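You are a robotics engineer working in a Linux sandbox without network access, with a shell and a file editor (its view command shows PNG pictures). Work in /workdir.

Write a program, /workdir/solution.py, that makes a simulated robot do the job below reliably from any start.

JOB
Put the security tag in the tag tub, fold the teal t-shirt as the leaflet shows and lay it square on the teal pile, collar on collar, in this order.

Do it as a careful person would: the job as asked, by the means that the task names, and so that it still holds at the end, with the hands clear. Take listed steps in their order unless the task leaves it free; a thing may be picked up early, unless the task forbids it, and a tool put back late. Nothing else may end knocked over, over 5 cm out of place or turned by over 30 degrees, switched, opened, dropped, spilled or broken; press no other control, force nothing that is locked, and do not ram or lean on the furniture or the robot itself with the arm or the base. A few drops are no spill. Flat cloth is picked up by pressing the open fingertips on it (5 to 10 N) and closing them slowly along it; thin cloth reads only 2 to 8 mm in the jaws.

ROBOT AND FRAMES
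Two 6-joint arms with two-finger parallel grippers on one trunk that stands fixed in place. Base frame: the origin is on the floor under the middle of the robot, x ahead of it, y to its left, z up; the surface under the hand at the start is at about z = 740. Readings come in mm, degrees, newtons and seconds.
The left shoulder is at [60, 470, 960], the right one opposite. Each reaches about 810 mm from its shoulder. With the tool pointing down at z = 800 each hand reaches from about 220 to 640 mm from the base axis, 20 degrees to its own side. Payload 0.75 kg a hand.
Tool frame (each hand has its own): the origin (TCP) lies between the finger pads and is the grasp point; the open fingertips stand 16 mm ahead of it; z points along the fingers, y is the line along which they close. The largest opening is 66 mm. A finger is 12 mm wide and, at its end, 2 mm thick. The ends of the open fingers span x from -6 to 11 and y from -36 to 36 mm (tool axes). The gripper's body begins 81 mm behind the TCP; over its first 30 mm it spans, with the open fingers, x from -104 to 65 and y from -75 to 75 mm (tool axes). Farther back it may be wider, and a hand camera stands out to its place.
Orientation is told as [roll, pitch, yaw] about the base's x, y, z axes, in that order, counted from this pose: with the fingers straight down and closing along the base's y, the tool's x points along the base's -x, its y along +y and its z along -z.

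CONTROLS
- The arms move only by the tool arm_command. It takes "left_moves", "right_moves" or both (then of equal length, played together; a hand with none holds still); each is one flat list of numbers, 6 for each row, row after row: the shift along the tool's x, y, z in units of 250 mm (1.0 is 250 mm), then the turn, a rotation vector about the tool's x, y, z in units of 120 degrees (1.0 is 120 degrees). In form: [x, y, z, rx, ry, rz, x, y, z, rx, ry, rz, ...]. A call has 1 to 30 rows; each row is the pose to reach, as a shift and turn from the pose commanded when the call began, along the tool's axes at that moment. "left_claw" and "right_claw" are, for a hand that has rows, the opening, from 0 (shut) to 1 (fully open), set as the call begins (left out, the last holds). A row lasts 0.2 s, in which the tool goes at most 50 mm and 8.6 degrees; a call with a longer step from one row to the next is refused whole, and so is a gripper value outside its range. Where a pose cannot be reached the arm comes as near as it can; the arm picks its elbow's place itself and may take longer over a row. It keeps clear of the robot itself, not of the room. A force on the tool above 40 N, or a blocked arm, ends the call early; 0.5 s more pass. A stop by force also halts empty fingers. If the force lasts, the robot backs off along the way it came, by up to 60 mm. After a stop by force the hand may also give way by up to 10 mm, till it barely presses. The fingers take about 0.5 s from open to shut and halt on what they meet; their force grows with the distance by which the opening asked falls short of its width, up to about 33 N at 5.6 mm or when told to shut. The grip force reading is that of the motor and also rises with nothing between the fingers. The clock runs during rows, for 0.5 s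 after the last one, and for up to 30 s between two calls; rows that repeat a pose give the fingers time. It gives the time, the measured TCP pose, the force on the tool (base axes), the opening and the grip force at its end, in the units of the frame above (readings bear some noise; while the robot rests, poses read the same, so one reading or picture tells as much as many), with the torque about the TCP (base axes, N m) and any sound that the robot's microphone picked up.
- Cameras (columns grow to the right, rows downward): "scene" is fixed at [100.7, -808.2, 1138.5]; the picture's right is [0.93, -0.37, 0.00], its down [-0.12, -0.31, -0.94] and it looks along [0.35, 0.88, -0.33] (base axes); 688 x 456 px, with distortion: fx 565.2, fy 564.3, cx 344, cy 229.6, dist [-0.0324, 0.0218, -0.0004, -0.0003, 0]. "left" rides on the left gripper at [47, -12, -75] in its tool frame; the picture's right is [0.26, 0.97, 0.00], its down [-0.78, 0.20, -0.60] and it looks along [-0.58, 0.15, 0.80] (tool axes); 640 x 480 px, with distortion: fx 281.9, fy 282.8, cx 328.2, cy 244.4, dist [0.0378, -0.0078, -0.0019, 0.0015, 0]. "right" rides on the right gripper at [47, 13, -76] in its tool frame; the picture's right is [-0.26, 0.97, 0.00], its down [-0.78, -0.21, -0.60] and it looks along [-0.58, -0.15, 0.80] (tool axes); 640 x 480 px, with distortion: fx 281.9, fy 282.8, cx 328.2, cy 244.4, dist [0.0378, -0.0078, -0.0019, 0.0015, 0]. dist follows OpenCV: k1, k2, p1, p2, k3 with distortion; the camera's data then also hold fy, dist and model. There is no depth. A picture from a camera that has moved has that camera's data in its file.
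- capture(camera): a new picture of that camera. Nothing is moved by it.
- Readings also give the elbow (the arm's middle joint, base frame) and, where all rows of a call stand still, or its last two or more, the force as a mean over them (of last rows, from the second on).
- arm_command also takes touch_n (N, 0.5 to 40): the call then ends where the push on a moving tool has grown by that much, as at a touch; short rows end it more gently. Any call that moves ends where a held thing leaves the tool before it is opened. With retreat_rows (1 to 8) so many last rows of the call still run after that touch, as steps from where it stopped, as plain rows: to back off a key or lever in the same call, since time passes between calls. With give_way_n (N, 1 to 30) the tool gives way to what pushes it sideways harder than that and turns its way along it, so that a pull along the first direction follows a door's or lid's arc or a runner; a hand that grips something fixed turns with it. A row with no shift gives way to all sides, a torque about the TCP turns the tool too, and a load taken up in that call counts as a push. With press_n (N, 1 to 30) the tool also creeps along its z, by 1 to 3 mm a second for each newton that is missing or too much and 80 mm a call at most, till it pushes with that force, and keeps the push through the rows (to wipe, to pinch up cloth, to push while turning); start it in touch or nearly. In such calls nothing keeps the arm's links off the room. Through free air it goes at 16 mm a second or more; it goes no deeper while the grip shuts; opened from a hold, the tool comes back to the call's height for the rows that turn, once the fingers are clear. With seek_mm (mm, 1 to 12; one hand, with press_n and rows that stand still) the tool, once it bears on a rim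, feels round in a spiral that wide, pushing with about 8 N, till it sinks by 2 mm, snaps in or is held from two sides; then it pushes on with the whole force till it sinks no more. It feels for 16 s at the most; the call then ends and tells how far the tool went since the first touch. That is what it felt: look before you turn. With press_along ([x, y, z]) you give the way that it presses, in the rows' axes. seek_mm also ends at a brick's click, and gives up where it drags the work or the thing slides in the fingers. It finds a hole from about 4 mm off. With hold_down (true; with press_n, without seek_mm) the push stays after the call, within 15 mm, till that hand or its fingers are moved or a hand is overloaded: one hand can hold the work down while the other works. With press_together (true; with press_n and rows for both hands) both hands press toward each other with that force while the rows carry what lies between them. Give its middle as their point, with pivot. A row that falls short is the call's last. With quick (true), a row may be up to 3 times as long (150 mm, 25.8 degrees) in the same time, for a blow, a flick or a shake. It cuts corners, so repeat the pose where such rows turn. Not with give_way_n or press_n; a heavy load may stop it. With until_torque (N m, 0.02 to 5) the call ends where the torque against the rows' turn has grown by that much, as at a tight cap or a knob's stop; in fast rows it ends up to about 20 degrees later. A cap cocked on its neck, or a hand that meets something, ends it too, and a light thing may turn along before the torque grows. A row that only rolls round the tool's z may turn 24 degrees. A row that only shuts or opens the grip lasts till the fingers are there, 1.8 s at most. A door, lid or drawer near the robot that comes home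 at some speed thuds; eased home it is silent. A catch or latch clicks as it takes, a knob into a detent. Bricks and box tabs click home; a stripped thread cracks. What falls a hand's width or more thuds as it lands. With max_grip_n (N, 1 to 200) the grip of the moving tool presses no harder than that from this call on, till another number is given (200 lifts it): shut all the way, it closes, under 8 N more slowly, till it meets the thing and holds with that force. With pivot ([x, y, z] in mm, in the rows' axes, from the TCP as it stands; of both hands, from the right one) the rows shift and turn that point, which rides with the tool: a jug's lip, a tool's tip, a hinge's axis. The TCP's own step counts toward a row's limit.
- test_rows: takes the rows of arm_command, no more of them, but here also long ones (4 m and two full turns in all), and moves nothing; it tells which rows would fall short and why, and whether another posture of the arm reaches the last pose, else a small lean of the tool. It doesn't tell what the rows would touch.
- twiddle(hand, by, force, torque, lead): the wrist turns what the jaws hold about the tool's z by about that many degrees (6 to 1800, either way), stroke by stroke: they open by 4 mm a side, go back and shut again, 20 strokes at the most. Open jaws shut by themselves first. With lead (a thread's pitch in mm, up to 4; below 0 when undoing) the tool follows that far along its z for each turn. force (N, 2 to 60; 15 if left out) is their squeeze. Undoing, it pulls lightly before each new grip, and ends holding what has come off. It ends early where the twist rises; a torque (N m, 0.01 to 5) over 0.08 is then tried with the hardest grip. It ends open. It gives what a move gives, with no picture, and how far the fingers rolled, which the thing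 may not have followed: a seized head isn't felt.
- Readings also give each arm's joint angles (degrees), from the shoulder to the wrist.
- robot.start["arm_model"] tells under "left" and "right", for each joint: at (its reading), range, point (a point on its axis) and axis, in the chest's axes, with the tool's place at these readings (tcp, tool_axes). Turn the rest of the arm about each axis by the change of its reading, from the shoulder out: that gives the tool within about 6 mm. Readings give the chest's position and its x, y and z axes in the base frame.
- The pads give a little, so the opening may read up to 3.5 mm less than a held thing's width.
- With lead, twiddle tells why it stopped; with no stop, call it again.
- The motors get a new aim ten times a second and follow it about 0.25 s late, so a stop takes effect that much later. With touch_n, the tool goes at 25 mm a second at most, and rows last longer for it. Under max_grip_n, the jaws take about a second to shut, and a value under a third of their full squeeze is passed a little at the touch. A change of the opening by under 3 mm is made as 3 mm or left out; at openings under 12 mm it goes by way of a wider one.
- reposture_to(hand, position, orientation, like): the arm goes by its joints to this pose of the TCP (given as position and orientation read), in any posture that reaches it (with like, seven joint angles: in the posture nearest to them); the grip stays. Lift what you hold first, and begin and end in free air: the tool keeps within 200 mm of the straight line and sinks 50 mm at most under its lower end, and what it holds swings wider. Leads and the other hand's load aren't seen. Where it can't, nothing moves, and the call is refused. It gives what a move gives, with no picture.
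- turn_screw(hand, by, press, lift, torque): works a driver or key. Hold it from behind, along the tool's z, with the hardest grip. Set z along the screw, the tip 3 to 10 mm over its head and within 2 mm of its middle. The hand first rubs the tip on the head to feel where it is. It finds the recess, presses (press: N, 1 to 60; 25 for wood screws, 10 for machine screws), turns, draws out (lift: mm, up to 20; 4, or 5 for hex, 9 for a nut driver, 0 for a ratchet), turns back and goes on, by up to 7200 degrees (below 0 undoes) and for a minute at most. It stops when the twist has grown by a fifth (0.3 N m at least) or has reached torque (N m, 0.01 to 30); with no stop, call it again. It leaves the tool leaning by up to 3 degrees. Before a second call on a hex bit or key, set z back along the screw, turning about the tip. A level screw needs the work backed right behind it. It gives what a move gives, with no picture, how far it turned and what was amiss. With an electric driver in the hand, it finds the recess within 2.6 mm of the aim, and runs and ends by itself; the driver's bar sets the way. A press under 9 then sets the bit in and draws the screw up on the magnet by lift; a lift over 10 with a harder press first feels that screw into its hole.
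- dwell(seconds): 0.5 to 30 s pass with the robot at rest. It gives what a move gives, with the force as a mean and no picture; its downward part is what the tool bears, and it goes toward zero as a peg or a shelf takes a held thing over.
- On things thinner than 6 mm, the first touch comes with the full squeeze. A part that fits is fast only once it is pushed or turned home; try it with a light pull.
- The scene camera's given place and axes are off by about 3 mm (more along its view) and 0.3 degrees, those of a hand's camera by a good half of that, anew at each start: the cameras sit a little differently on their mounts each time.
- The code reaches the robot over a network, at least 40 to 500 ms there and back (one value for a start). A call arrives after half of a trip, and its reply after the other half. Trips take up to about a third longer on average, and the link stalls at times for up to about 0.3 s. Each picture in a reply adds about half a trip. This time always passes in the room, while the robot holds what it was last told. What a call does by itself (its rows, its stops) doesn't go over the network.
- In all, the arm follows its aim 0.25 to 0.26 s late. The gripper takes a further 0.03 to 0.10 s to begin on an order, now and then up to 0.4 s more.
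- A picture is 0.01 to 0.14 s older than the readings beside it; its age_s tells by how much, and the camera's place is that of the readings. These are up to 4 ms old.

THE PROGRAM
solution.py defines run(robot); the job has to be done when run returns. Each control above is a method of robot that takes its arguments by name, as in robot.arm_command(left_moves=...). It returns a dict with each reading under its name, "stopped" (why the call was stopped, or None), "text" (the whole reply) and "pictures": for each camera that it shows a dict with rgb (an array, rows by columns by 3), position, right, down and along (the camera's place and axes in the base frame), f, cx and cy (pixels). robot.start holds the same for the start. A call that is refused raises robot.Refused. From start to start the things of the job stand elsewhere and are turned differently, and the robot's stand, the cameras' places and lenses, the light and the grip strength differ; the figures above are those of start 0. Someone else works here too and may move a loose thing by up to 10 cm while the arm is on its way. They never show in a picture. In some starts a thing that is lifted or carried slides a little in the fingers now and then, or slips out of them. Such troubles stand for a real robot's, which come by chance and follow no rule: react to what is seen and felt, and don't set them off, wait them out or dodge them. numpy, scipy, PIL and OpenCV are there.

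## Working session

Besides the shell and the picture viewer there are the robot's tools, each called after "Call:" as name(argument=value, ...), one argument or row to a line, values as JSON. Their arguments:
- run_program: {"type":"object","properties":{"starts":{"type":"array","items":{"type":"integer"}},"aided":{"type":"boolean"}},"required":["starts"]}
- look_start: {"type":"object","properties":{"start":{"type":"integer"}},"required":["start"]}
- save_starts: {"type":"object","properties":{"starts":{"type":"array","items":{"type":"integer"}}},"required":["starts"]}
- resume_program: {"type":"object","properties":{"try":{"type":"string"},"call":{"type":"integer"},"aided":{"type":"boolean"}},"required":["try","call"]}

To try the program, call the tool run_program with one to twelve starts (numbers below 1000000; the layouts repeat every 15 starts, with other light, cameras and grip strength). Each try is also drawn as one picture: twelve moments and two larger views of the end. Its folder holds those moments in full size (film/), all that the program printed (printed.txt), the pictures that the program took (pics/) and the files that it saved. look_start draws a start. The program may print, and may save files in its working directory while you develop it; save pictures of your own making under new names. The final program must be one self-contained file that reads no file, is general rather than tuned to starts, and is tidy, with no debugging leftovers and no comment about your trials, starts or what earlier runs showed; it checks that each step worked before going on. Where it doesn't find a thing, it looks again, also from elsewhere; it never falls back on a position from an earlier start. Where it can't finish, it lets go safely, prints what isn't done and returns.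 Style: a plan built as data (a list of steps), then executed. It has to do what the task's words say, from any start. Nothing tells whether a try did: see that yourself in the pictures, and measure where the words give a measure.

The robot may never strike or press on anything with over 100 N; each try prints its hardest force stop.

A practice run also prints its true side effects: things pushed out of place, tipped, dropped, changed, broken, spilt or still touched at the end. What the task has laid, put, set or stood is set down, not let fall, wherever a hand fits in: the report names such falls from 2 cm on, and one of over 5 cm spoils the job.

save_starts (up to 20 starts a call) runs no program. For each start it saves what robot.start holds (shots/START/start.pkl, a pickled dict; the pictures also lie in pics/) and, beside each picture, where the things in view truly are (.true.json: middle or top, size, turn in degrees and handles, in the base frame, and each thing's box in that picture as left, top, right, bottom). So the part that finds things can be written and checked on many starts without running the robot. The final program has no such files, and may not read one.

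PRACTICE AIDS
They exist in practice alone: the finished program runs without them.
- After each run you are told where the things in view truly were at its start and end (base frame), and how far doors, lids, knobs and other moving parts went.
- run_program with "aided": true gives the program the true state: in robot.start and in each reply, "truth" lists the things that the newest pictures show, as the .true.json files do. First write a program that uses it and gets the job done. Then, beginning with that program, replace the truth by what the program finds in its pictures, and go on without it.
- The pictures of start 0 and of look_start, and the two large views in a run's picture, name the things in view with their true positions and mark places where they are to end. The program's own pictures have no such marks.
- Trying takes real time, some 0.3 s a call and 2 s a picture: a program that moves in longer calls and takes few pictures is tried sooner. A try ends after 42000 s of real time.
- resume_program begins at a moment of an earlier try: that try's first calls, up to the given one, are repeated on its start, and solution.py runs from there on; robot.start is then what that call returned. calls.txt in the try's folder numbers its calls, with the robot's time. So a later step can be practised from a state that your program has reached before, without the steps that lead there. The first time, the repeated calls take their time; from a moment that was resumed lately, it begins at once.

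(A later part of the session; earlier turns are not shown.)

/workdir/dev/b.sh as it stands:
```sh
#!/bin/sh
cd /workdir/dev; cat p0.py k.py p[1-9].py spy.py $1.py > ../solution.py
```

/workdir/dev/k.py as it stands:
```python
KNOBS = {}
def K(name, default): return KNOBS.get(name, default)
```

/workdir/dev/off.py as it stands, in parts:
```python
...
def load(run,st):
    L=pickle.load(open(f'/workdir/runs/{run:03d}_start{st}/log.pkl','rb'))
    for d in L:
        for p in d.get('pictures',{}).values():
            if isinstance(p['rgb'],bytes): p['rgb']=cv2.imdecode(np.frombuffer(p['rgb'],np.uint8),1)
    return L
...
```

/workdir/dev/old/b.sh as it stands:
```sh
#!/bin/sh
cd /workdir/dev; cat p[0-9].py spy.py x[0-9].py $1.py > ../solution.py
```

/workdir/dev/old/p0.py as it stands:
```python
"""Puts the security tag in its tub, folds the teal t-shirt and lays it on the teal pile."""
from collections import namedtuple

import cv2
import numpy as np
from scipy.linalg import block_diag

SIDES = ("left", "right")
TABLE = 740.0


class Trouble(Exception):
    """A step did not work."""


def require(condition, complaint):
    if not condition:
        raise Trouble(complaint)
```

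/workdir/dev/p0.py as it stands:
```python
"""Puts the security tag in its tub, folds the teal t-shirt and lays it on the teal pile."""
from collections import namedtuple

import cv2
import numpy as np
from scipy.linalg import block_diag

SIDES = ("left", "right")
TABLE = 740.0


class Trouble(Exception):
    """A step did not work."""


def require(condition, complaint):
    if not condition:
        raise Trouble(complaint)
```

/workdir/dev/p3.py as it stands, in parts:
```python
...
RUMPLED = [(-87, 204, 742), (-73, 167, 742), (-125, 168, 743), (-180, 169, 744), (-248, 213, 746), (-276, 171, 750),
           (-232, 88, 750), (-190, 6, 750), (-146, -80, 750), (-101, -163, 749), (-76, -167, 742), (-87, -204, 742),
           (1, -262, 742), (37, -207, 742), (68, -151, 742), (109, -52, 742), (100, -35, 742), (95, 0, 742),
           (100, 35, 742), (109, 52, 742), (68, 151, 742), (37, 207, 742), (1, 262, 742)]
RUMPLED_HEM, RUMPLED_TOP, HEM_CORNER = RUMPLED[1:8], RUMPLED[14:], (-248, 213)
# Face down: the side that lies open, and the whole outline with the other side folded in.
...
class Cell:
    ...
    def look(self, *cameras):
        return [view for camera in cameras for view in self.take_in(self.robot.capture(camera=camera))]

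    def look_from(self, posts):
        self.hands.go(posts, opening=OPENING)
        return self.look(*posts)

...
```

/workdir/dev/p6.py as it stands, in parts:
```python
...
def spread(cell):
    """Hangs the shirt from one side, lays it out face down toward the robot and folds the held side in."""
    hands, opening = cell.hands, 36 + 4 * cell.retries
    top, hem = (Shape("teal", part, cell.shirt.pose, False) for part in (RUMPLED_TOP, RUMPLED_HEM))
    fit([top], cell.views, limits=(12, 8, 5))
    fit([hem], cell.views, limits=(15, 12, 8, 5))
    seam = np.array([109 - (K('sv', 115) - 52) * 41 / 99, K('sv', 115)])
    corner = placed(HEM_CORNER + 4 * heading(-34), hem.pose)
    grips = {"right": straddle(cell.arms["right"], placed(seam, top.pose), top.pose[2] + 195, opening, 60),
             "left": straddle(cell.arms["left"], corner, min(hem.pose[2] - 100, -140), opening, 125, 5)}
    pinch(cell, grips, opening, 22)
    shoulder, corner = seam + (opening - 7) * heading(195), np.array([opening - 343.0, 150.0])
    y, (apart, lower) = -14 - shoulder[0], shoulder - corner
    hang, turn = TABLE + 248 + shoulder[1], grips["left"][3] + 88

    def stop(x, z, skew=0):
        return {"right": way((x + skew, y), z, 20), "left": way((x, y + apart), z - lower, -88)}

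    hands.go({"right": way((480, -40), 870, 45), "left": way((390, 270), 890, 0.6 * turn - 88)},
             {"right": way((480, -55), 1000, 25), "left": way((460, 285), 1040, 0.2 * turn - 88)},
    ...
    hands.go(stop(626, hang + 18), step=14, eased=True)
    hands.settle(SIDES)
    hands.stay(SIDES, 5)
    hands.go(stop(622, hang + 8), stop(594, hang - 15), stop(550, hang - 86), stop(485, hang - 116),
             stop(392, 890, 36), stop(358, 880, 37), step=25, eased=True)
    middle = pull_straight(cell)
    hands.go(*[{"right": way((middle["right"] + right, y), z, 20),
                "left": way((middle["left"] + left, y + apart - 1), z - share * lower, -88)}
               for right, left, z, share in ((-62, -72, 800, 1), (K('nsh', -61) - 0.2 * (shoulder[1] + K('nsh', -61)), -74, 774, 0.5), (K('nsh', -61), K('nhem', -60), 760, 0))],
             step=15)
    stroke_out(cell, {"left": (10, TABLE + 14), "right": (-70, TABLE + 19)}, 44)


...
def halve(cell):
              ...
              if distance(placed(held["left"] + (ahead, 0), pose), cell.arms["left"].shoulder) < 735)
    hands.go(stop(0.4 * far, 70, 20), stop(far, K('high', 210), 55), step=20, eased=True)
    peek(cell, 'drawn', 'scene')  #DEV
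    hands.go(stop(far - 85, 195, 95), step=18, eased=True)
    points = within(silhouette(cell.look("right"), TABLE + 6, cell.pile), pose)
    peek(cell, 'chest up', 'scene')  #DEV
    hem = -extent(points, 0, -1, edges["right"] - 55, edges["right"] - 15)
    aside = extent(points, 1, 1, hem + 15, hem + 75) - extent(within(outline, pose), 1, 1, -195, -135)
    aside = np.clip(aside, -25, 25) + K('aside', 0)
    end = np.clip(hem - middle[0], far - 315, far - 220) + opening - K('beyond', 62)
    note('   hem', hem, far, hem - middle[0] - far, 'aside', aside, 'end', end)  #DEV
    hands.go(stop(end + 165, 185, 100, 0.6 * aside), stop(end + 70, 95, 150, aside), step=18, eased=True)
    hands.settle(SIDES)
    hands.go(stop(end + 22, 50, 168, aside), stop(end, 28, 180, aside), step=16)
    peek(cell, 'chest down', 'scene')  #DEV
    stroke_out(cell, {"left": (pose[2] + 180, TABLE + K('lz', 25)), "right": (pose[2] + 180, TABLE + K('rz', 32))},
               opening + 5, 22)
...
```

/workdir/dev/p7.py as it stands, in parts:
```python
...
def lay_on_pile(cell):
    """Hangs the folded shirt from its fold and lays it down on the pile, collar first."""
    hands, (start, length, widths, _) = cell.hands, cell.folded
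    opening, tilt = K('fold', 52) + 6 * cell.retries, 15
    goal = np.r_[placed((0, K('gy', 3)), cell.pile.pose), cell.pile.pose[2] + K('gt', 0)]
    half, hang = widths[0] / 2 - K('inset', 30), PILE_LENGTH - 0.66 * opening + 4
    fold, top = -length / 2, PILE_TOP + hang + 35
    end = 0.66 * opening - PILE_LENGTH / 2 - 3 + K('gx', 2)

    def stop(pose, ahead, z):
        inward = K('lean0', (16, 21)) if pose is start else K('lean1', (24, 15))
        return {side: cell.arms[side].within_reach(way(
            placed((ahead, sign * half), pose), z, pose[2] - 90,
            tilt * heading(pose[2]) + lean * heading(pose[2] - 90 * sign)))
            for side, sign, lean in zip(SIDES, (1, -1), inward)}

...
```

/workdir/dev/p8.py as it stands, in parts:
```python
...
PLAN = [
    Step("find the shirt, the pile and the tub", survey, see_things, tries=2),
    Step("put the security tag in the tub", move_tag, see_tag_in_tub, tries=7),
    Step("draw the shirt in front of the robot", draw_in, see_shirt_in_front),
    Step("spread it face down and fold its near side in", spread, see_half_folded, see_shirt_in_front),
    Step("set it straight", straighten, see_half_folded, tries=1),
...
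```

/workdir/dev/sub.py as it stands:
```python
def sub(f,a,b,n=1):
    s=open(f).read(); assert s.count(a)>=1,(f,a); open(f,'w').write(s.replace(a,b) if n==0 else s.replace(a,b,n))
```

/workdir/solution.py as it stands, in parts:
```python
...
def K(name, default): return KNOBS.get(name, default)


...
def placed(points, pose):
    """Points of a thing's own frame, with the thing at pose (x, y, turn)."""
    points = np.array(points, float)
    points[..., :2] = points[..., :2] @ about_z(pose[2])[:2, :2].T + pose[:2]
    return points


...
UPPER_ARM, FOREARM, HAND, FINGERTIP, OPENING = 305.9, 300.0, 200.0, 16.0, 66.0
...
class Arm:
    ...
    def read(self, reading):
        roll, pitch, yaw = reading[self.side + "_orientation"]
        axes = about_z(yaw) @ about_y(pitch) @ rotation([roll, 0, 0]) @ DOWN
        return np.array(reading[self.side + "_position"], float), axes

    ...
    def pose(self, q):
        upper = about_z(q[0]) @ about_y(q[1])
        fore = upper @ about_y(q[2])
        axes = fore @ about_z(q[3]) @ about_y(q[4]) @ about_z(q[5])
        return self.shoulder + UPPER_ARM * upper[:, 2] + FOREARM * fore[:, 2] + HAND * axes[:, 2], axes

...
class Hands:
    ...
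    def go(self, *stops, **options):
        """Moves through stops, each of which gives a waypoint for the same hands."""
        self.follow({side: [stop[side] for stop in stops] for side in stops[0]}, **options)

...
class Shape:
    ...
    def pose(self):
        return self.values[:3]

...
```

Call:
run_program(
  starts=[36,43,45,46,47,48,50,52,53,54,55,56],
  aided=true,
)

```text
start 36: the program ran to its end; ended at 299 s after 180 calls; force stops 0; side effects: none; picture: runs/038_start36/film.png
truly, at the start (base frame, mm): security tag middle [329.0, 346.0, 751.0], turned -101.0 degrees; tag tub top [282.0, -323.0, 744.0], turned -103.0 degrees; teal t-shirt middle [478.0, 105.0, 744.0], its own corners (two of the hem, then the upper outer ends) [[244.0, 227.0, 746.0], [564.0, 141.0, 747.0], [640.0, -126.0, 743.0], [474.0, 349.0, 741.0]], the middle of its top edge [639.0, 140.0, 742.0], 75% lying open; tag tub middle [282.0, -323.0, 760.0], turned -103.0 degrees; folded teal t-shirt middle [491.0, -322.0, 792.0], turned -93.0 degrees; folded teal t-shirt middle [497.0, -319.0, 771.0], turned -92.0 degrees; folded teal t-shirt middle [491.0, -327.0, 750.0], turned -94.0 degrees
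truly, at the end (base frame, mm): security tag middle [279.0, -323.0, 755.0], turned 31.0 degrees; tag tub top [282.0, -323.0, 744.0], turned -103.0 degrees; teal t-shirt middle [481.0, -329.0, 816.0], its own corners (two of the hem, then the upper outer ends) [[535.0, -303.0, 815.0], [547.0, -379.0, 806.0], [526.0, -420.0, 815.0], [517.0, -370.0, 826.0]], the middle of its top edge [600.0, -342.0, 801.0], 28% lying open; folded teal t-shirt middle [485.0, -324.0, 792.0], turned -96.0 degrees; folded teal t-shirt middle [490.0, -324.0, 771.0], turned -94.0 degrees; folded teal t-shirt middle [486.0, -326.0, 750.0], turned -95.0 degrees; tag tub middle [282.0, -323.0, 760.0], turned -103.0 degrees
Done.

start 43: the program ran to its end; ended at 290 s after 161 calls; force stops 0; side effects: none; picture: runs/038_start43/film.png
truly, at the start (base frame, mm): security tag middle [369.0, 287.0, 751.0], turned -70.0 degrees; teal t-shirt middle [419.0, 25.0, 744.0], its own corners (two of the hem, then the upper outer ends) [[209.0, 185.0, 746.0], [510.0, 47.0, 747.0], [539.0, -230.0, 743.0], [457.0, 266.0, 741.0]], the middle of its top edge [584.0, 33.0, 742.0], 76% lying open; folded teal t-shirt middle [460.0, -386.0, 792.0], turned -95.0 degrees; folded teal t-shirt middle [465.0, -384.0, 771.0], turned -94.0 degrees; folded teal t-shirt middle [459.0, -392.0, 750.0], turned -97.0 degrees; tag tub middle [227.0, -449.0, 760.0], turned -94.0 degrees
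truly, at the end (base frame, mm): security tag middle [218.0, -454.0, 755.0], turned 51.0 degrees; tag tub top [227.0, -449.0, 744.0], turned -94.0 degrees; teal t-shirt middle [461.0, -395.0, 816.0], its own corners (two of the hem, then the upper outer ends) [[532.0, -375.0, 817.0], [524.0, -459.0, 810.0], [508.0, -480.0, 814.0], [488.0, -354.0, 817.0]], the middle of its top edge [577.0, -413.0, 802.0], 30% lying open; folded teal t-shirt middle [465.0, -392.0, 792.0], turned -98.0 degrees; folded teal t-shirt middle [470.0, -394.0, 771.0], turned -96.0 degrees; folded teal t-shirt middle [466.0, -395.0, 750.0], turned -98.0 degrees; tag tub middle [227.0, -449.0, 760.0], turned -94.0 degrees
Done.

start 45: the program ran to its end; ended at 356 s after 168 calls; force stops 0; side effects: none; picture: runs/038_start45/film.png
truly, at the start (base frame, mm): security tag middle [411.0, 321.0, 751.0], turned -129.0 degrees; tag tub top [371.0, -289.0, 744.0], turned -61.0 degrees; teal t-shirt middle [501.0, 142.0, 744.0], its own corners (two of the hem, then the upper outer ends) [[294.0, 305.0, 745.0], [593.0, 162.0, 747.0], [618.0, -115.0, 743.0], [543.0, 382.0, 741.0]], the middle of its top edge [666.0, 147.0, 742.0], 75% lying open; tag tub middle [371.0, -289.0, 760.0], turned -61.0 degrees
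truly, at the end (base frame, mm): security tag middle [370.0, -290.0, 755.0], turned 162.0 degrees; teal t-shirt middle [612.0, -313.0, 816.0], its own corners (two of the hem, then the upper outer ends) [[655.0, -272.0, 813.0], [677.0, -306.0, 810.0], [694.0, -336.0, 813.0], [668.0, -324.0, 830.0]], the middle of its top edge [721.0, -265.0, 799.0], 30% lying open; folded teal t-shirt middle [612.0, -307.0, 792.0], turned -64.0 degrees; folded teal t-shirt middle [616.0, -309.0, 771.0], turned -63.0 degrees; folded teal t-shirt middle [614.0, -310.0, 750.0], turned -65.0 degrees; tag tub middle [371.0, -289.0, 760.0], turned -61.0 degrees
Done.

start 46: the program ran to its end; ended at 294 s after 166 calls; force stops 0; side effects: none; picture: runs/038_start46/film.png
truly, at the start (base frame, mm): security tag middle [270.0, 297.0, 751.0], turned 86.0 degrees; tag tub top [343.0, -331.0, 744.0], turned -99.0 degrees; teal t-shirt middle [430.0, 76.0, 744.0], its own corners (two of the hem, then the upper outer ends) [[225.0, 241.0, 746.0], [522.0, 95.0, 747.0], [544.0, -182.0, 743.0], [474.0, 316.0, 741.0]], the middle of its top edge [596.0, 79.0, 742.0], 75% lying open; tag tub middle [343.0, -331.0, 760.0], turned -99.0 degrees
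truly, at the end (base frame, mm): security tag middle [345.0, -328.0, 755.0], turned -145.0 degrees; tag tub top [343.0, -331.0, 744.0], turned -99.0 degrees; teal t-shirt middle [564.0, -370.0, 816.0], its own corners (two of the hem, then the upper outer ends) [[634.0, -328.0, 811.0], [638.0, -389.0, 813.0], [626.0, -415.0, 822.0], [599.0, -394.0, 830.0]], the middle of its top edge [676.0, -336.0, 803.0], 29% lying open; folded teal t-shirt middle [566.0, -370.0, 792.0], turned -78.0 degrees; folded teal t-shirt middle [570.0, -363.0, 771.0], turned -76.0 degrees; folded teal t-shirt middle [566.0, -364.0, 750.0], turned -78.0 degrees; tag tub middle [343.0, -331.0, 760.0], turned -99.0 degrees
Done.

start 47: the program ran to its end; ended at 291 s after 166 calls; force stops 0; side effects: none; picture: runs/038_start47/film.png
truly, at the start (base frame, mm): security tag middle [474.0, 412.0, 751.0], turned 11.0 degrees; tag tub top [327.0, -330.0, 744.0], turned -95.0 degrees; teal t-shirt middle [499.0, 60.0, 744.0], its own corners (two of the hem, then the upper outer ends) [[305.0, 239.0, 746.0], [592.0, 73.0, 747.0], [595.0, -205.0, 742.0], [559.0, 296.0, 741.0]], the middle of its top edge [664.0, 52.0, 742.0], 75% lying open; tag tub middle [327.0, -330.0, 760.0], turned -95.0 degrees; folded teal t-shirt middle [515.0, -421.0, 792.0], turned -88.0 degrees; folded teal t-shirt middle [522.0, -413.0, 771.0], turned -87.0 degrees; folded teal t-shirt middle [517.0, -422.0, 750.0], turned -89.0 degrees; folding leaflet middle [811.0, -94.0, 873.0], turned -88.0 degrees
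truly, at the end (base frame, mm): security tag middle [323.0, -336.0, 755.0], turned 40.0 degrees; tag tub top [327.0, -330.0, 744.0], turned -95.0 degrees; teal t-shirt middle [505.0, -426.0, 816.0], its own corners (two of the hem, then the upper outer ends) [[570.0, -405.0, 812.0], [577.0, -446.0, 815.0], [570.0, -485.0, 813.0], [551.0, -440.0, 831.0]], the middle of its top edge [621.0, -432.0, 804.0], 28% lying open; folded teal t-shirt middle [514.0, -424.0, 792.0], turned -92.0 degrees; folded teal t-shirt middle [520.0, -422.0, 771.0], turned -90.0 degrees; folded teal t-shirt middle [515.0, -424.0, 750.0], turned -92.0 degrees; tag tub middle [327.0, -330.0, 760.0], turned -95.0 degrees
Done.

start 48: the program ran to its end; ended at 325 s after 179 calls; force stops 0; side effects: none; picture: runs/038_start48/film.png
truly, at the start (base frame, mm): security tag middle [327.0, 425.0, 751.0], turned 36.0 degrees; tag tub top [269.0, -329.0, 744.0], turned -92.0 degrees; teal t-shirt middle [442.0, 114.0, 744.0], its own corners (two of the hem, then the upper outer ends) [[229.0, 269.0, 746.0], [533.0, 138.0, 747.0], [569.0, -137.0, 743.0], [474.0, 356.0, 741.0]], the middle of its top edge [607.0, 126.0, 742.0], 75% lying open; tag tub middle [269.0, -329.0, 760.0], turned -92.0 degrees; folded teal t-shirt middle [500.0, -337.0, 792.0], turned -68.0 degrees; folded teal t-shirt middle [503.0, -334.0, 771.0], turned -67.0 degrees; folded teal t-shirt middle [501.0, -340.0, 750.0], turned -69.0 degrees
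truly, at the end (base frame, mm): security tag middle [266.0, -334.0, 755.0], turned 46.0 degrees; tag tub top [269.0, -329.0, 744.0], turned -92.0 degrees; teal t-shirt middle [505.0, -339.0, 815.0], its own corners (two of the hem, then the upper outer ends) [[558.0, -294.0, 812.0], [584.0, -367.0, 816.0], [560.0, -363.0, 807.0], [579.0, -347.0, 823.0]], the middle of its top edge [622.0, -303.0, 798.0], 30% lying open; folded teal t-shirt middle [508.0, -335.0, 792.0], turned -71.0 degrees; folded teal t-shirt middle [511.0, -333.0, 771.0], turned -69.0 degrees; folded teal t-shirt middle [507.0, -334.0, 750.0], turned -71.0 degrees; tag tub middle [269.0, -329.0, 760.0], turned -92.0 degrees
Done.

start 50: the program ran to its end; ended at 275 s after 162 calls; force stops 0; side effects: none; picture: runs/038_start50/film.png
truly, at the start (base frame, mm): security tag middle [388.0, 349.0, 751.0], turned -172.0 degrees; tag tub top [242.0, -412.0, 744.0], turned -84.0 degrees; teal t-shirt middle [414.0, 80.0, 744.0], its own corners (two of the hem, then the upper outer ends) [[212.0, 250.0, 746.0], [506.0, 97.0, 747.0], [522.0, -181.0, 743.0], [463.0, 318.0, 741.0]], the middle of its top edge [579.0, 79.0, 742.0], 75% lying open; folded teal t-shirt middle [447.0, -402.0, 792.0], turned -76.0 degrees; folded teal t-shirt middle [452.0, -393.0, 771.0], turned -75.0 degrees; folded teal t-shirt middle [449.0, -399.0, 750.0], turned -77.0 degrees; tag tub middle [242.0, -412.0, 760.0], turned -84.0 degrees
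truly, at the end (base frame, mm): security tag middle [242.0, -414.0, 755.0], turned 137.0 degrees; tag tub top [242.0, -412.0, 744.0], turned -84.0 degrees; teal t-shirt middle [450.0, -408.0, 816.0], its own corners (two of the hem, then the upper outer ends) [[510.0, -363.0, 812.0], [526.0, -440.0, 811.0], [509.0, -465.0, 814.0], [491.0, -438.0, 831.0]], the middle of its top edge [567.0, -389.0, 805.0], 29% lying open; folded teal t-shirt middle [457.0, -402.0, 792.0], turned -80.0 degrees; folded teal t-shirt middle [462.0, -394.0, 771.0], turned -78.0 degrees; folded teal t-shirt middle [458.0, -395.0, 750.0], turned -80.0 degrees; tag tub middle [242.0, -412.0, 760.0], turned -84.0 degrees
Done.

start 52: the program ran to its end; ended at 274 s after 161 calls; force stops 0; side effects: none; picture: runs/038_start52/film.png
truly, at the start (base frame, mm): security tag middle [335.0, 352.0, 751.0], turned 105.0 degrees; tag tub top [326.0, -330.0, 744.0], turned -89.0 degrees; teal t-shirt middle [489.0, 132.0, 744.0], its own corners (two of the hem, then the upper outer ends) [[277.0, 289.0, 746.0], [581.0, 155.0, 747.0], [613.0, -121.0, 742.0], [524.0, 374.0, 741.0]], the middle of its top edge [654.0, 142.0, 742.0], 75% lying open; tag tub middle [326.0, -330.0, 760.0], turned -89.0 degrees
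truly, at the end (base frame, mm): security tag middle [325.0, -330.0, 755.0], turned 135.0 degrees; tag tub top [326.0, -330.0, 744.0], turned -89.0 degrees; teal t-shirt middle [562.0, -323.0, 815.0], its own corners (two of the hem, then the upper outer ends) [[611.0, -312.0, 813.0], [606.0, -378.0, 810.0], [609.0, -416.0, 811.0], [608.0, -365.0, 825.0]], the middle of its top edge [680.0, -354.0, 790.0], 31% lying open; folded teal t-shirt middle [564.0, -320.0, 792.0], turned -106.0 degrees; folded teal t-shirt middle [569.0, -324.0, 771.0], turned -104.0 degrees; folded teal t-shirt middle [566.0, -319.0, 750.0], turned -101.0 degrees; tag tub middle [326.0, -330.0, 760.0], turned -89.0 degrees
Done.

start 53: the program ran to its end; ended at 281 s after 167 calls; force stops 0; side effects: none; picture: runs/038_start53/film.png
truly, at the start (base frame, mm): security tag middle [323.0, 376.0, 751.0], turned -35.0 degrees; tag tub top [300.0, -336.0, 744.0], turned -99.0 degrees; teal t-shirt middle [462.0, 107.0, 744.0], its own corners (two of the hem, then the upper outer ends) [[244.0, 255.0, 745.0], [553.0, 133.0, 747.0], [597.0, -142.0, 743.0], [487.0, 349.0, 741.0]], the middle of its top edge [627.0, 123.0, 742.0], 75% lying open; tag tub middle [300.0, -336.0, 760.0], turned -99.0 degrees; folded teal t-shirt middle [545.0, -309.0, 792.0], turned -88.0 degrees; folded teal t-shirt middle [552.0, -302.0, 771.0], turned -87.0 degrees; folded teal t-shirt middle [546.0, -310.0, 750.0], turned -90.0 degrees
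truly, at the end (base frame, mm): security tag middle [294.0, -338.0, 755.0], turned 39.0 degrees; tag tub top [300.0, -336.0, 744.0], turned -99.0 degrees; teal t-shirt middle [527.0, -321.0, 816.0], its own corners (two of the hem, then the upper outer ends) [[614.0, -296.0, 811.0], [606.0, -361.0, 811.0], [558.0, -349.0, 817.0], [555.0, -374.0, 824.0]], the middle of its top edge [641.0, -331.0, 804.0], 27% lying open; folded teal t-shirt middle [533.0, -314.0, 792.0], turned -92.0 degrees; folded teal t-shirt middle [538.0, -315.0, 771.0], turned -91.0 degrees; folded teal t-shirt middle [535.0, -316.0, 750.0], turned -92.0 degrees; tag tub middle [300.0, -336.0, 760.0], turned -99.0 degrees
Done.

start 54: the program ran to its end; ended at 288 s after 174 calls; force stops 0; side effects: none; picture: runs/038_start54/film.png
truly, at the start (base frame, mm): security tag middle [346.0, 301.0, 751.0], turned -79.0 degrees; tag tub top [260.0, -351.0, 744.0], turned -85.0 degrees; teal t-shirt middle [431.0, 35.0, 744.0], its own corners (two of the hem, then the upper outer ends) [[229.0, 204.0, 746.0], [524.0, 52.0, 747.0], [540.0, -226.0, 743.0], [481.0, 274.0, 741.0]], the middle of its top edge [597.0, 34.0, 742.0], 75% lying open; tag tub middle [260.0, -351.0, 760.0], turned -85.0 degrees; folded teal t-shirt middle [468.0, -371.0, 792.0], turned -71.0 degrees; folded teal t-shirt middle [472.0, -365.0, 771.0], turned -70.0 degrees; folded teal t-shirt middle [469.0, -371.0, 750.0], turned -73.0 degrees; folding leaflet middle [708.0, 44.0, 873.0], turned -89.0 degrees
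truly, at the end (base frame, mm): security tag middle [255.0, -349.0, 755.0], turned -42.0 degrees; teal t-shirt middle [482.0, -367.0, 816.0], its own corners (two of the hem, then the upper outer ends) [[542.0, -323.0, 812.0], [564.0, -380.0, 810.0], [554.0, -420.0, 811.0], [508.0, -384.0, 830.0]], the middle of its top edge [588.0, -314.0, 804.0], 29% lying open; folded teal t-shirt middle [491.0, -362.0, 792.0], turned -71.0 degrees; folded teal t-shirt middle [493.0, -360.0, 771.0], turned -69.0 degrees; folded teal t-shirt middle [490.0, -361.0, 750.0], turned -71.0 degrees; tag tub middle [260.0, -351.0, 760.0], turned -85.0 degrees; folding leaflet middle [708.0, 44.0, 873.0], turned -89.0 degrees
Done.

start 55: the program ran to its end; ended at 341 s after 174 calls; force stops 0; side effects: none; picture: runs/038_start55/film.png
truly, at the start (base frame, mm): security tag middle [419.0, 319.0, 751.0], turned -7.0 degrees; tag tub top [305.0, -334.0, 744.0], turned -117.0 degrees; teal t-shirt middle [434.0, -29.0, 744.0], its own corners (two of the hem, then the upper outer ends) [[224.0, 129.0, 746.0], [526.0, -6.0, 747.0], [557.0, -283.0, 743.0], [470.0, 212.0, 741.0]], the middle of its top edge [600.0, -20.0, 742.0], 75% lying open; tag tub middle [305.0, -334.0, 760.0], turned -117.0 degrees; folded teal t-shirt middle [526.0, -467.0, 792.0], turned -96.0 degrees; folded teal t-shirt middle [532.0, -466.0, 771.0], turned -94.0 degrees; folded teal t-shirt middle [525.0, -474.0, 750.0], turned -97.0 degrees; folding leaflet middle [748.0, -9.0, 873.0], turned -91.0 degrees
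truly, at the end (base frame, mm): security tag middle [300.0, -334.0, 755.0], turned 18.0 degrees; teal t-shirt middle [528.0, -475.0, 815.0], its own corners (two of the hem, then the upper outer ends) [[600.0, -462.0, 810.0], [585.0, -527.0, 811.0], [587.0, -575.0, 813.0], [557.0, -503.0, 831.0]], the middle of its top edge [644.0, -474.0, 804.0], 30% lying open; folded teal t-shirt middle [534.0, -469.0, 792.0], turned -99.0 degrees; folded teal t-shirt middle [538.0, -474.0, 771.0], turned -98.0 degrees; folded teal t-shirt middle [535.0, -475.0, 750.0], turned -99.0 degrees; tag tub middle [305.0, -334.0, 760.0], turned -117.0 degrees
Done.

start 56: the program ran to its end; ended at 292 s after 174 calls; force stops 0; side effects: none; picture: runs/038_start56/film.png
truly, at the start (base frame, mm): security tag middle [233.0, 430.0, 751.0], turned 63.0 degrees; tag tub top [236.0, -293.0, 744.0], turned -90.0 degrees; teal t-shirt middle [433.0, 118.0, 744.0], its own corners (two of the hem, then the upper outer ends) [[203.0, 247.0, 744.0], [521.0, 151.0, 747.0], [585.0, -119.0, 743.0], [439.0, 362.0, 741.0]], the middle of its top edge [596.0, 147.0, 742.0], 75% lying open; folded teal t-shirt middle [433.0, -312.0, 792.0], turned -90.0 degrees; folded teal t-shirt middle [441.0, -307.0, 771.0], turned -89.0 degrees; tag tub middle [236.0, -293.0, 760.0], turned -90.0 degrees; folded teal t-shirt middle [433.0, -315.0, 750.0], turned -92.0 degrees; folding leaflet middle [724.0, -41.0, 873.0], turned -95.0 degrees
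truly, at the end (base frame, mm): security tag middle [232.0, -292.0, 755.0], turned -132.0 degrees; tag tub top [236.0, -293.0, 744.0], turned -90.0 degrees; teal t-shirt middle [437.0, -316.0, 815.0], its own corners (two of the hem, then the upper outer ends) [[509.0, -290.0, 815.0], [508.0, -343.0, 810.0], [479.0, -383.0, 814.0], [473.0, -350.0, 832.0]], the middle of its top edge [555.0, -307.0, 804.0], 28% lying open; folded teal t-shirt middle [443.0, -316.0, 792.0], turned -93.0 degrees; folded teal t-shirt middle [448.0, -315.0, 771.0], turned -92.0 degrees; folded teal t-shirt middle [444.0, -317.0, 750.0], turned -93.0 degrees; tag tub middle [236.0, -293.0, 760.0], turned -90.0 degrees
Done.
```

```bash
cd /workdir/dev && python3 s16.py ov_end 4 38:36 38:43 38:45 38:46 38:47 38:48 38:50 38:52 38:53 38:54 38:55 38:56; grep -H TROUBLE ../runs/038_*/notes.txt; grep -c overhang ../runs/038_*/notes.txt | tr '\n' ' '
```

```text
36 ov end [-104  -79] [116 -91] [104  88] [-108   78] neck [116.  -6.] W 180 top 37.0 pile [ 485 -324   -6] low [ 1. -2.  1.]
43 ov end [-107  -91] [112 -94] [108  89] [-100   95] neck [114.  -5.] W 189 top 36.0 pile [ 465 -392   -8] low [ 1. -3.  0.]
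45 ov end [-107  -84] [ 117 -105] [107  84] [-104   86] neck [116. -10.] W 191 top 33.0 pile [ 612 -307   26] low [ 0. -4. -1.]
46 ov end [-104  -85] [108 -98] [104  98] [-105   87] neck [115.  10.] W 195 top 36.0 pile [ 566 -370   12] low [1. 6. 0.]
47 ov end [-105  -90] [101 -87] [92 87] [-108   89] neck [107.  -4.] W 179 top 35.0 pile [ 514 -424   -2] low [1. 0. 0.]
48 ov end [-102  -94] [108 -97] [111  86] [-105   88] neck [118.  -7.] W 185 top 34.0 pile [ 508 -335   19] low [-1.  1.  0.]
50 ov end [-107  -89] [106 -89] [103  93] [-107   84] neck [111.  -6.] W 181 top 34.0 pile [ 457 -402   10] low [2. 7. 0.]
52 ov end [-103  -86] [127 -92] [117  93] [-109   93] neck [121.  -1.] W 185 top 32.0 pile [ 564 -320  -16] low [2. 2. 5.]
53 ov end [-110  -81] [ 97 -98] [112  70] [-93  88] neck [109. -13.] W 185 top 35.0 pile [ 533 -314   -2] low [ 2. -2.  0.]
54 ov end [-103  -89] [107 -86] [ 88 102] [-115   86] neck [107.  14.] W 191 top 36.0 pile [ 491 -362   19] low [-1.  1.  0.]
55 ov end [-96 -97] [116 -84] [ 96 100] [-113   84] neck [109.  12.] W 197 top 35.0 pile [ 534 -469   -9] low [ 2. -6.  0.]
56 ov end [-102  -84] [109 -77] [ 87 102] [-115   86] neck [111.  15.] W 186 top 36.0 pile [ 443 -316   -3] low [ 1. -1.  0.]
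../runs/038_start36/notes.txt:2 ../runs/038_start43/notes.txt:1 ../runs/038_start45/notes.txt:1 ../runs/038_start46/notes.txt:1 ../runs/038_start47/notes.txt:2 ../runs/038_start48/notes.txt:1 ../runs/038_start50/notes.txt:1 ../runs/038_start52/notes.txt:1 ../runs/038_start53/notes.txt:2 ../runs/038_start54/notes.txt:1 ../runs/038_start55/notes.txt:1 ../runs/038_start56/notes.txt:2 
```

View /workdir/dev/z.png

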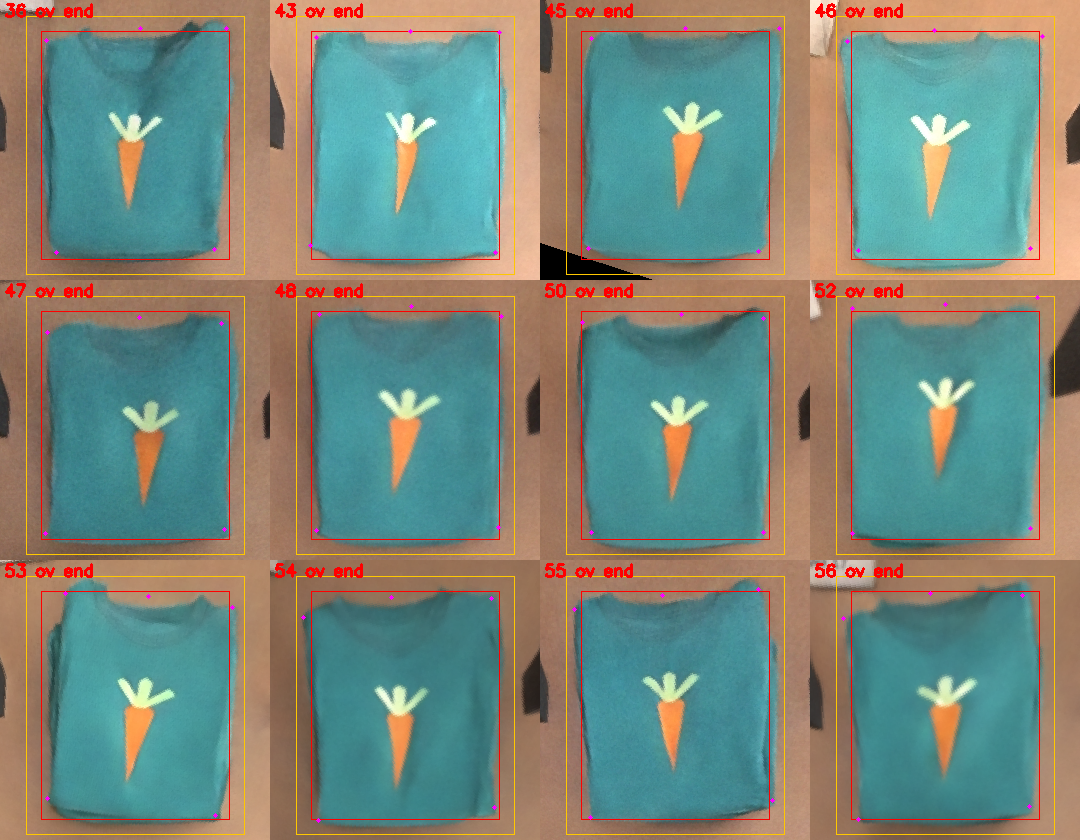

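```bash
cd /workdir/dev && sed -n 25,62p ../runs/036_start36/notes.txt | cut -c1-170; cat > e15.py <<'E'
PLAN[:] = PLAN[:2]
E
./b.sh e15
```

```text
 13 t=17.9 w=26 l n=15 at=[320.4 -44.9 775.3  -0.1   0.3   0.9] miss=[-4.3 -2.9  1.7] F=[-8.1 18.   1.4] g=19.1 gf=30.3 
 14 t=18.8 w=27 l n=2 at=[318.6 -48.5 744.    0.5   0.    0. ] miss=[-2.6  0.5  1. ] F=[ 1.5 -1.4  5.1] g=19.1 gf=30.5 
 15 t=20.3 w=28 l n=1 at=[318.2 -48.9 743.9   0.6  -0.   -0.1] miss=[-2.2  0.9  1.1] F=[-2.   4.1  0.4] g=28.1 gf=0.0 
 16 t=21.5 w=29 l n=3 at=[319.3 -49.9 827.8   0.4  -0.4   0.7] miss=[-3.4  2.1  7.2] F=[ 0.5 -1.  -5.1] g=28.1 gf=0.0 
 17 t=24.5 w=31 l n=12 at=[ 400.7  329.  1101.5  -79.4   -0.5   -0.7] miss=[-0.8  0.8 -1.4] F=[-0.3 -0.7 -5.4] g=28.1 gf=0.0 
 18 t=27.3 w=33 r n=11 at=[ 252.9 -318.   957.9    0.5  -15.     0.4] miss=[-1.2 -1.8  2.1] F=[8.  3.4 0.9] g=65.9 gf=0.1 
 19 capture {'camera': 'right'}
   find yellow 24 [ 284. -324.   80.] 0.94
   tub [ 282.7 -321.4   76.3] 101
 20 t=30.2 w=36 r n=10 at=[317.5 -49.  829.1   0.    0.3   0.1] miss=[-1.4  1.   0.9] F=[1.3 2.2 3. ] g=65.9 gf=0.1 
 21 capture {'camera': 'right'}
   find white 48 [320. -48.   0.] 0.96
   tag [322.9 -47.8  -0.2] 48 False [325.9 -47.8 744.   -0.2   0.    0. ]
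 22 t=31.5 w=40 r n=2 at=[326.8 -49.8 776.3  -0.1  -0.1  -0.3] miss=[-0.9  2.   2.7] F=[-3.  -2.7  3.4] g=46.0 gf=0.0 
 23 t=32.6 w=40 r n=2 at=[328.  -48.1 747.5  -0.2   0.   -0.2] miss=[-2.1  0.3 -3.6] F=[-0.6 -0.8  3. ] g=46.0 gf=0.0 
 24 t=33.6 w=41 r n=1 at=[328.6 -47.  747.6  -0.2   0.2   0.2] miss=[-2.6 -0.7 -3.6] F=[-0.2 -2.4  4.1] g=18.9 gf=29.9 
 25 t=36.4 w=43 r n=9 at=[ 282.7 -309.5  797.7   30.2    0.1    0.7] miss=[  0.1 -11.7  -1.6] F=[-1.3  0.8  0.2] g=0.0 gf=23.5 stopped in row 9 (right hand): the held thi
TROUBLE put the security tag in the tub a move ended early: stopped in row 9 (right hand): the held thing left the tool; the commanded pose is now the measured one
 26 t=38.2 w=45 l n=6 at=[ 399.   326.1 1097.1  -79.9   -2.2   -1.2] miss=[0.5 2.7 4.9] F=[-7.8  2.7 -4.4] g=28.1 gf=0.1 
 26 t=38.2 w=45 r n=6 at=[ 284.5 -307.5  927.5   30.     0.1    0.8] miss=[-1.8 -2.1  2.5] F=[ 1.5 -0.5 -5.5] g=0.0 gf=23.5 
 27 t=39.8 w=46 r n=5 at=[ 253.2 -317.3  956.8    0.1  -15.3    0.1] miss=[-0.6 -4.1  3.2] F=[-7.6 -3.4 -2.9] g=65.7 gf=0.0 
 28 capture {'camera': 'right'}
   find yellow 24 [ 284. -324.   80.] 0.94
   tub [ 282.7 -320.9   76.1] 91
   in tub 0.0 0.0 7408.0
#### tub
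TROUBLE put the security tag in the tub the tag is not in the tub
 29 t=40.9 w=49 l n=1 at=[ 397.6  323.1 1092.3  -80.    -3.7   -1.6] miss=[1.  2.9 4.9] F=[-9.2  2.9 -6.6] g=28.1 gf=0.0 
 29 t=40.9 w=49 r n=1 at=[ 254.5 -313.3  952.7   -0.   -15.4    0. ] miss=[-1.4 -4.   4.1] F=[-6.3 -4.6 -1.8] g=65.7 gf=0.1 
STEP put the security tag in the tub 1
 30 t=43.9 w=50 l n=12 at=[ 259.6  198.5 1111.2    0.    -1.1   -0.1] miss=[0.1 1.5 3.9] F=[-4.1  8.1 -6.7] g=65.9 gf=0.0 
 30 t=43.9 w=50 r n=12 at=[ 262.7 -257.3 1111.     0.    -0.2   -0.3] miss=[-2.8 -2.8  4. ] F=[-3.7 -6.2 -7.8] g=65.7 gf=0.1 
 31 capture {'camera': 'left'}
 32 capture {'camera': 'right'}
 33 t=47.2 w=58 l n=11 at=[ 401.   327.6 1096.7  -79.7   -1.4   -0.3] miss=[-1.4  2.4  3.4] F=[-8.9  2.4 -5.9] g=65.9 gf=0.1 
 33 t=47.2 w=58 r n=11 at=[ 403.5 -327.1 1096.4   79.8   -0.5   -0.2] miss=[-3.6 -3.   3.6] F=[-9.3 -2.8 -7.2] g=65.7 gf=0.1 
 34 capture {'camera': 'left'}
 35 capture {'camera': 'right'}
```

Call:
resume_program(
  try="036_start36",
  call=27,
  aided=true,
)

```text
start 36: the program ran to its end; ended at 66 s after 21 calls; force stops 0; side effects: none; picture: runs/039_start36/film.png
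truly, at the start (base frame, mm): security tag middle [329.0, 346.0, 751.0], turned -101.0 degrees; tag tub top [282.0, -323.0, 744.0], turned -103.0 degrees; teal t-shirt middle [478.0, 105.0, 744.0], its own corners (two of the hem, then the upper outer ends) [[244.0, 227.0, 746.0], [564.0, 141.0, 747.0], [640.0, -126.0, 743.0], [474.0, 349.0, 741.0]], the middle of its top edge [639.0, 140.0, 742.0], 75% lying open; tag tub middle [282.0, -323.0, 760.0], turned -103.0 degrees; folded teal t-shirt middle [491.0, -322.0, 792.0], turned -93.0 degrees; folded teal t-shirt middle [497.0, -319.0, 771.0], turned -92.0 degrees; folded teal t-shirt middle [491.0, -327.0, 750.0], turned -94.0 degrees
truly, at the end (base frame, mm): security tag middle [278.0, -326.0, 756.0], turned 33.0 degrees; tag tub top [278.0, -339.0, 744.0], turned -104.0 degrees; teal t-shirt middle [478.0, 105.0, 744.0], its own corners (two of the hem, then the upper outer ends) [[244.0, 227.0, 746.0], [564.0, 141.0, 747.0], [640.0, -126.0, 743.0], [474.0, 349.0, 741.0]], the middle of its top edge [639.0, 140.0, 742.0], 75% lying open; tag tub middle [278.0, -339.0, 760.0], turned -104.0 degrees; folded teal t-shirt middle [491.0, -322.0, 792.0], turned -93.0 degrees; folded teal t-shirt middle [497.0, -319.0, 771.0], turned -92.0 degrees; folded teal t-shirt middle [491.0, -327.0, 750.0], turned -94.0 degrees
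Done.
```

```bash
cd /workdir/runs && grep -H "TROUBLE" */notes.txt | cut -c1-170 | awk -F: '{print}' | grep -v "^036_start36" | tail -40; for f in */notes.txt; do grep "^   tub " $f | awk -v f=$f '{gsub(/[\[\]]/," "); if(NR==1){x=$2;y=$3}; d=sqrt(($2-x)^2+($3-y)^2); if(d>6) print f, d}'; done
```

```text
015_start3/notes.txt:TROUBLE lay the shirt on the pile the pile is not to be seen
015_start7/notes.txt:TROUBLE slide the pile back to its place the right hand cannot reach [ 606. -215.  752.]
016_start12/notes.txt:TROUBLE spread it face down and fold its near side in the shirt does not lie spread out
016_start12/notes.txt:TROUBLE spread it face down and fold its near side in the shirt has not come along
016_start3/notes.txt:TROUBLE spread it face down and fold its near side in the shirt does not lie spread out
016_start3/notes.txt:TROUBLE spread it face down and fold its near side in the shirt has not come along
016_start6/notes.txt:TROUBLE spread it face down and fold its near side in the shirt does not lie spread out
016_start6/notes.txt:TROUBLE spread it face down and fold its near side in the shirt has not come along
016_start9/notes.txt:TROUBLE spread it face down and fold its near side in the shirt does not lie spread out
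016_start9/notes.txt:TROUBLE spread it face down and fold its near side in the shirt has not come along
017_start0/notes.txt:TROUBLE draw the folded shirt aside the folded shirt has not come along
017_start11/notes.txt:TROUBLE fold hem and collar together, face up the fingers missed the cloth
017_start11/notes.txt:TROUBLE fold hem and collar together, face up the folded shirt has not the right size
017_start7/notes.txt:TROUBLE lay the shirt on the pile a move ended early: stopped in row 1 (left hand): the force on the tool passed its limit at 42 N (the readings are 
017_start7/notes.txt:TROUBLE lay the shirt on the pile the shirt is not on the pile
017_start7/notes.txt:TROUBLE lay the shirt on the pile a move ended early: stopped in row 1 (right hand): the force on the tool passed its limit at 49 N (the readings are
017_start7/notes.txt:TROUBLE lay the shirt on the pile the shirt is not on the pile
018_start0/notes.txt:TROUBLE put the security tag in the tub a move ended early: stopped in row 5 (right hand): the held thing left the tool; the commanded pose is now th
018_start0/notes.txt:TROUBLE put the security tag in the tub the tag is not in the tub
018_start13/notes.txt:TROUBLE put the security tag in the tub a move ended early: stopped in row 3 (right hand): the force on the tool passed its limit at 43 N (the readi
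018_start3/notes.txt:TROUBLE put the security tag in the tub the fingers missed the tag
018_start3/notes.txt:TROUBLE put the security tag in the tub the tag is not in the tub
018_start7/notes.txt:TROUBLE lay the shirt on the pile the shirt juts out 27 mm over the pile
018_start7/notes.txt:TROUBLE lay the shirt on the pile a part of the shirt is not where it should be
019_start10/notes.txt:TROUBLE put the security tag in the tub the fingers missed the tag
019_start10/notes.txt:TROUBLE put the security tag in the tub the tag is not in the tub
023_start5/notes.txt:TROUBLE a the shirt juts out 19 mm over the pile
024_start7/notes.txt:TROUBLE a the shirt juts out 37 mm over the pile
029_start15/notes.txt:TROUBLE fold hem and collar together, face up the fingers missed the cloth
029_start15/notes.txt:TROUBLE fold hem and collar together, face up the folded shirt has not the right size
029_start17/notes.txt:TROUBLE draw the folded shirt aside a move ended early: a pose is out of reach
029_start17/notes.txt:TROUBLE draw the folded shirt aside the folded shirt has not come along
029_start24/notes.txt:TROUBLE fold hem and collar together, face up the right hand cannot reach [429. 128. 772.]
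029_start24/notes.txt:TROUBLE draw the folded shirt aside a move ended early: stopped in row 17 (left hand): the force on the tool passed its limit at 40 N (the readings 
029_start24/notes.txt:TROUBLE draw the folded shirt aside a move ended early: a pose is out of reach
029_start24/notes.txt:TROUBLE draw the folded shirt aside a move ended early: a pose is out of reach
029_start25/notes.txt:TROUBLE put the security tag in the tub the fingers missed the tag
029_start25/notes.txt:TROUBLE put the security tag in the tub the tag is not in the tub
029_start27/notes.txt:TROUBLE pat it square the shirt juts out 18 mm over the pile
036_start41/notes.txt:TROUBLE pat it square the shirt juts out 18 mm over the pile
015_start5/notes.txt 7.68505
016_start5/notes.txt 7.02353
017_start5/notes.txt 6.75426
018_start13/notes.txt 10.8757
039_start36/notes.txt 17.184
```

```bash
cd /workdir/dev && cat > t40.py <<'E'
import pickle,glob,numpy as np
for f in sorted(glob.glob('/workdir/runs/*/log.pkl')):
    r=int(f.split('/')[3][:3])
    if r not in (26,27,28,29,35,36,38) and r>12: continue
    try: L=pickle.load(open(f,'rb'))
    except Exception as e: continue
    first={}; out=[]; closed=False
    for d in L:
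        if not isinstance(d,dict): break
        if min(d.get('left_grip_width',66),d.get('right_grip_width',66))<30: closed=True
        for t in d.get('truth',[]) or []:
            if 'centre' not in t: continue
            n=t['name']
            if n in('tag tub','folding leaflet') or (not closed and 'folded' not in n):
                c=np.array(t['centre'][:2],float); f0=first.setdefault(n,c)
                if np.hypot(*(c-f0))>8: out.append((n,d.get('n'),round(np.hypot(*(c-f0))))); first[n]=c
    if out: print(f.split('/')[3],out)
E
timeout 560 python3 t40.py
```

```text
006_start13 [('tag tub', 26, 10)]
007_start13 [('tag tub', 26, 11)]
008_start0 [('teal t-shirt', 13, 62)]
008_start1 [('teal t-shirt', 13, 102)]
008_start12 [('teal t-shirt', 13, 81)]
008_start13 [('teal t-shirt', 13, 90)]
008_start2 [('teal t-shirt', 13, 51)]
008_start3 [('teal t-shirt', 13, 108)]
008_start4 [('teal t-shirt', 13, 54)]
008_start7 [('teal t-shirt', 13, 114)]
008_start9 [('teal t-shirt', 13, 49)]
009_start0 [('teal t-shirt', 9, 160)]
009_start1 [('teal t-shirt', 9, 81)]
009_start12 [('teal t-shirt', 9, 104)]
009_start13 [('teal t-shirt', 10, 75)]
009_start2 [('teal t-shirt', 9, 145)]
009_start3 [('teal t-shirt', 10, 90)]
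009_start4 [('teal t-shirt', 10, 111)]
009_start5 [('teal t-shirt', 10, 56)]
009_start6 [('teal t-shirt', 9, 117)]
009_start7 [('teal t-shirt', 10, 147)]
009_start8 [('teal t-shirt', 10, 113)]
009_start9 [('teal t-shirt', 9, 88)]
010_start13 [('tag tub', 26, 12)]
011_start13 [('tag tub', 26, 9)]
012_start12 [('security tag', 9, 56), ('security tag', 10, 33)]
012_start13 [('tag tub', 26, 10)]
029_start25 [('security tag', 10, 51), ('security tag', 11, 22)]
```

```bash
cd /workdir/dev && mkdir -p knobbed && cp p?.py knobbed/ && PYTHONPATH=. python3 - <<'E'
from sub import sub
import re
sub('p6.py',"seam = np.array([109 - (K('sv', 115) - 52) * 41 / 99, K('sv', 115)])\n    corner","corner")
sub('p6.py',"placed(seam, top.pose), top.pose[2] + 195","placed(SHOULDER, top.pose), top.pose[2] + 195")
sub('p6.py',"= seam + (opening","= SHOULDER + (opening")
sub('p3.py',"RUMPLED_HEM, RUMPLED_TOP, HEM_CORNER = RUMPLED[1:8], RUMPLED[14:], (-248, 213)","RUMPLED_HEM, RUMPLED_TOP = RUMPLED[1:8], RUMPLED[14:]\nHEM_CORNER, SHOULDER = (-248, 213), (83, 115)  # where it is first picked up")
sub('p6.py',"(K('nsh', -61) - 0.2 * (shoulder[1] + K('nsh', -61)), -74, 774, 0.5), (K('nsh', -61), K('nhem', -60), 760, 0)","(-70, -74, 774, 0.5), (-61, -60, 760, 0)")
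sub('p6.py'," + K('aside', 0)","")
sub('p7.py',"cell.pile.pose[2] + K('gt', 0)]","cell.pile.pose[2]]")
sub('p7.py',"- 3 + K('gx', 2)","- 1")
for f in ('p6.py','p7.py'):
    s=open(f).read()
    s=re.sub(r"K\(['\"]\w+['\"], (\([^)]*\)|[-\d.]+)\)",r"\1",s); open(f,'w').write(s)
sub('p3.py','''        self.hands.go(posts, opening=OPENING)
        return self.look(*posts)''','''        """Pictures from the hands at posts, which are shifted a little when a step is tried again."""
        shift = np.array([25, 25 * (-1) ** self.retries, 0, 0, 0, 0]) * bool(self.retries)
        self.hands.go({side: post + shift for side, post in posts.items()}, opening=OPENING)
        return self.look(*posts)''')
E
cat > f.sh <<'E'
#!/bin/sh
cd /workdir/dev; cat p[0-8].py | grep -v '#DEV$' > final.py; cp final.py ../solution.py
E
chmod +x f.sh; ./f.sh; grep -n "K(\|note(\|peek(\|DEV" final.py; awk 'length>120{print FILENAME":"NR": "$0}' final.py; python3 -m pyflakes final.py 2>&1 | head; python3 -m pycodestyle --max-line-length=120 final.py 2>&1 | head; wc final.py
python3 - <<'E'
import ast,re
s=open('/workdir/dev/final.py').read(); t=ast.parse(s)
names=set()
for n in ast.walk(t):
    if isinstance(n,(ast.FunctionDef,ast.ClassDef)): names.add(n.name)
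    if isinstance(n,ast.Name) and isinstance(n.ctx,ast.Store): names.add(n.id)
    if isinstance(n,ast.Attribute) and isinstance(n.ctx,ast.Store): names.add(n.attr)
print([n for n in names if len(re.findall(r'\b'+n+r'\b',s))<2])
for f in ast.walk(t):
    if isinstance(f,ast.FunctionDef):
        st={n.id for n in ast.walk(f) if isinstance(n,ast.Name) and isinstance(n.ctx,ast.Store)}|{a.arg for a in f.args.args}; ld={n.id for n in ast.walk(f) if isinstance(n,ast.Name) and isinstance(n.ctx,ast.Load)}
        if st-ld-{'_','self'}: print(f.name,st-ld)
E
```

```text
final.py:324:             outward = -np.stack([cv2.Sobel(soft, cv2.CV_32F, *d)[spots[:, 1], spots[:, 0]] for d in ((1, 0), (0, 1))], 1)
final.py:1261:     low = {side: hands.aim(side) for side in SIDES if 0.8 < hands.width(side) and hands.reading[side + "_finger_force"] > 8}
python3.13: No module named pyflakes
python3.13: No module named pycodestyle
 1301  8008 62548 final.py
['run']
halve {'widths'}
```

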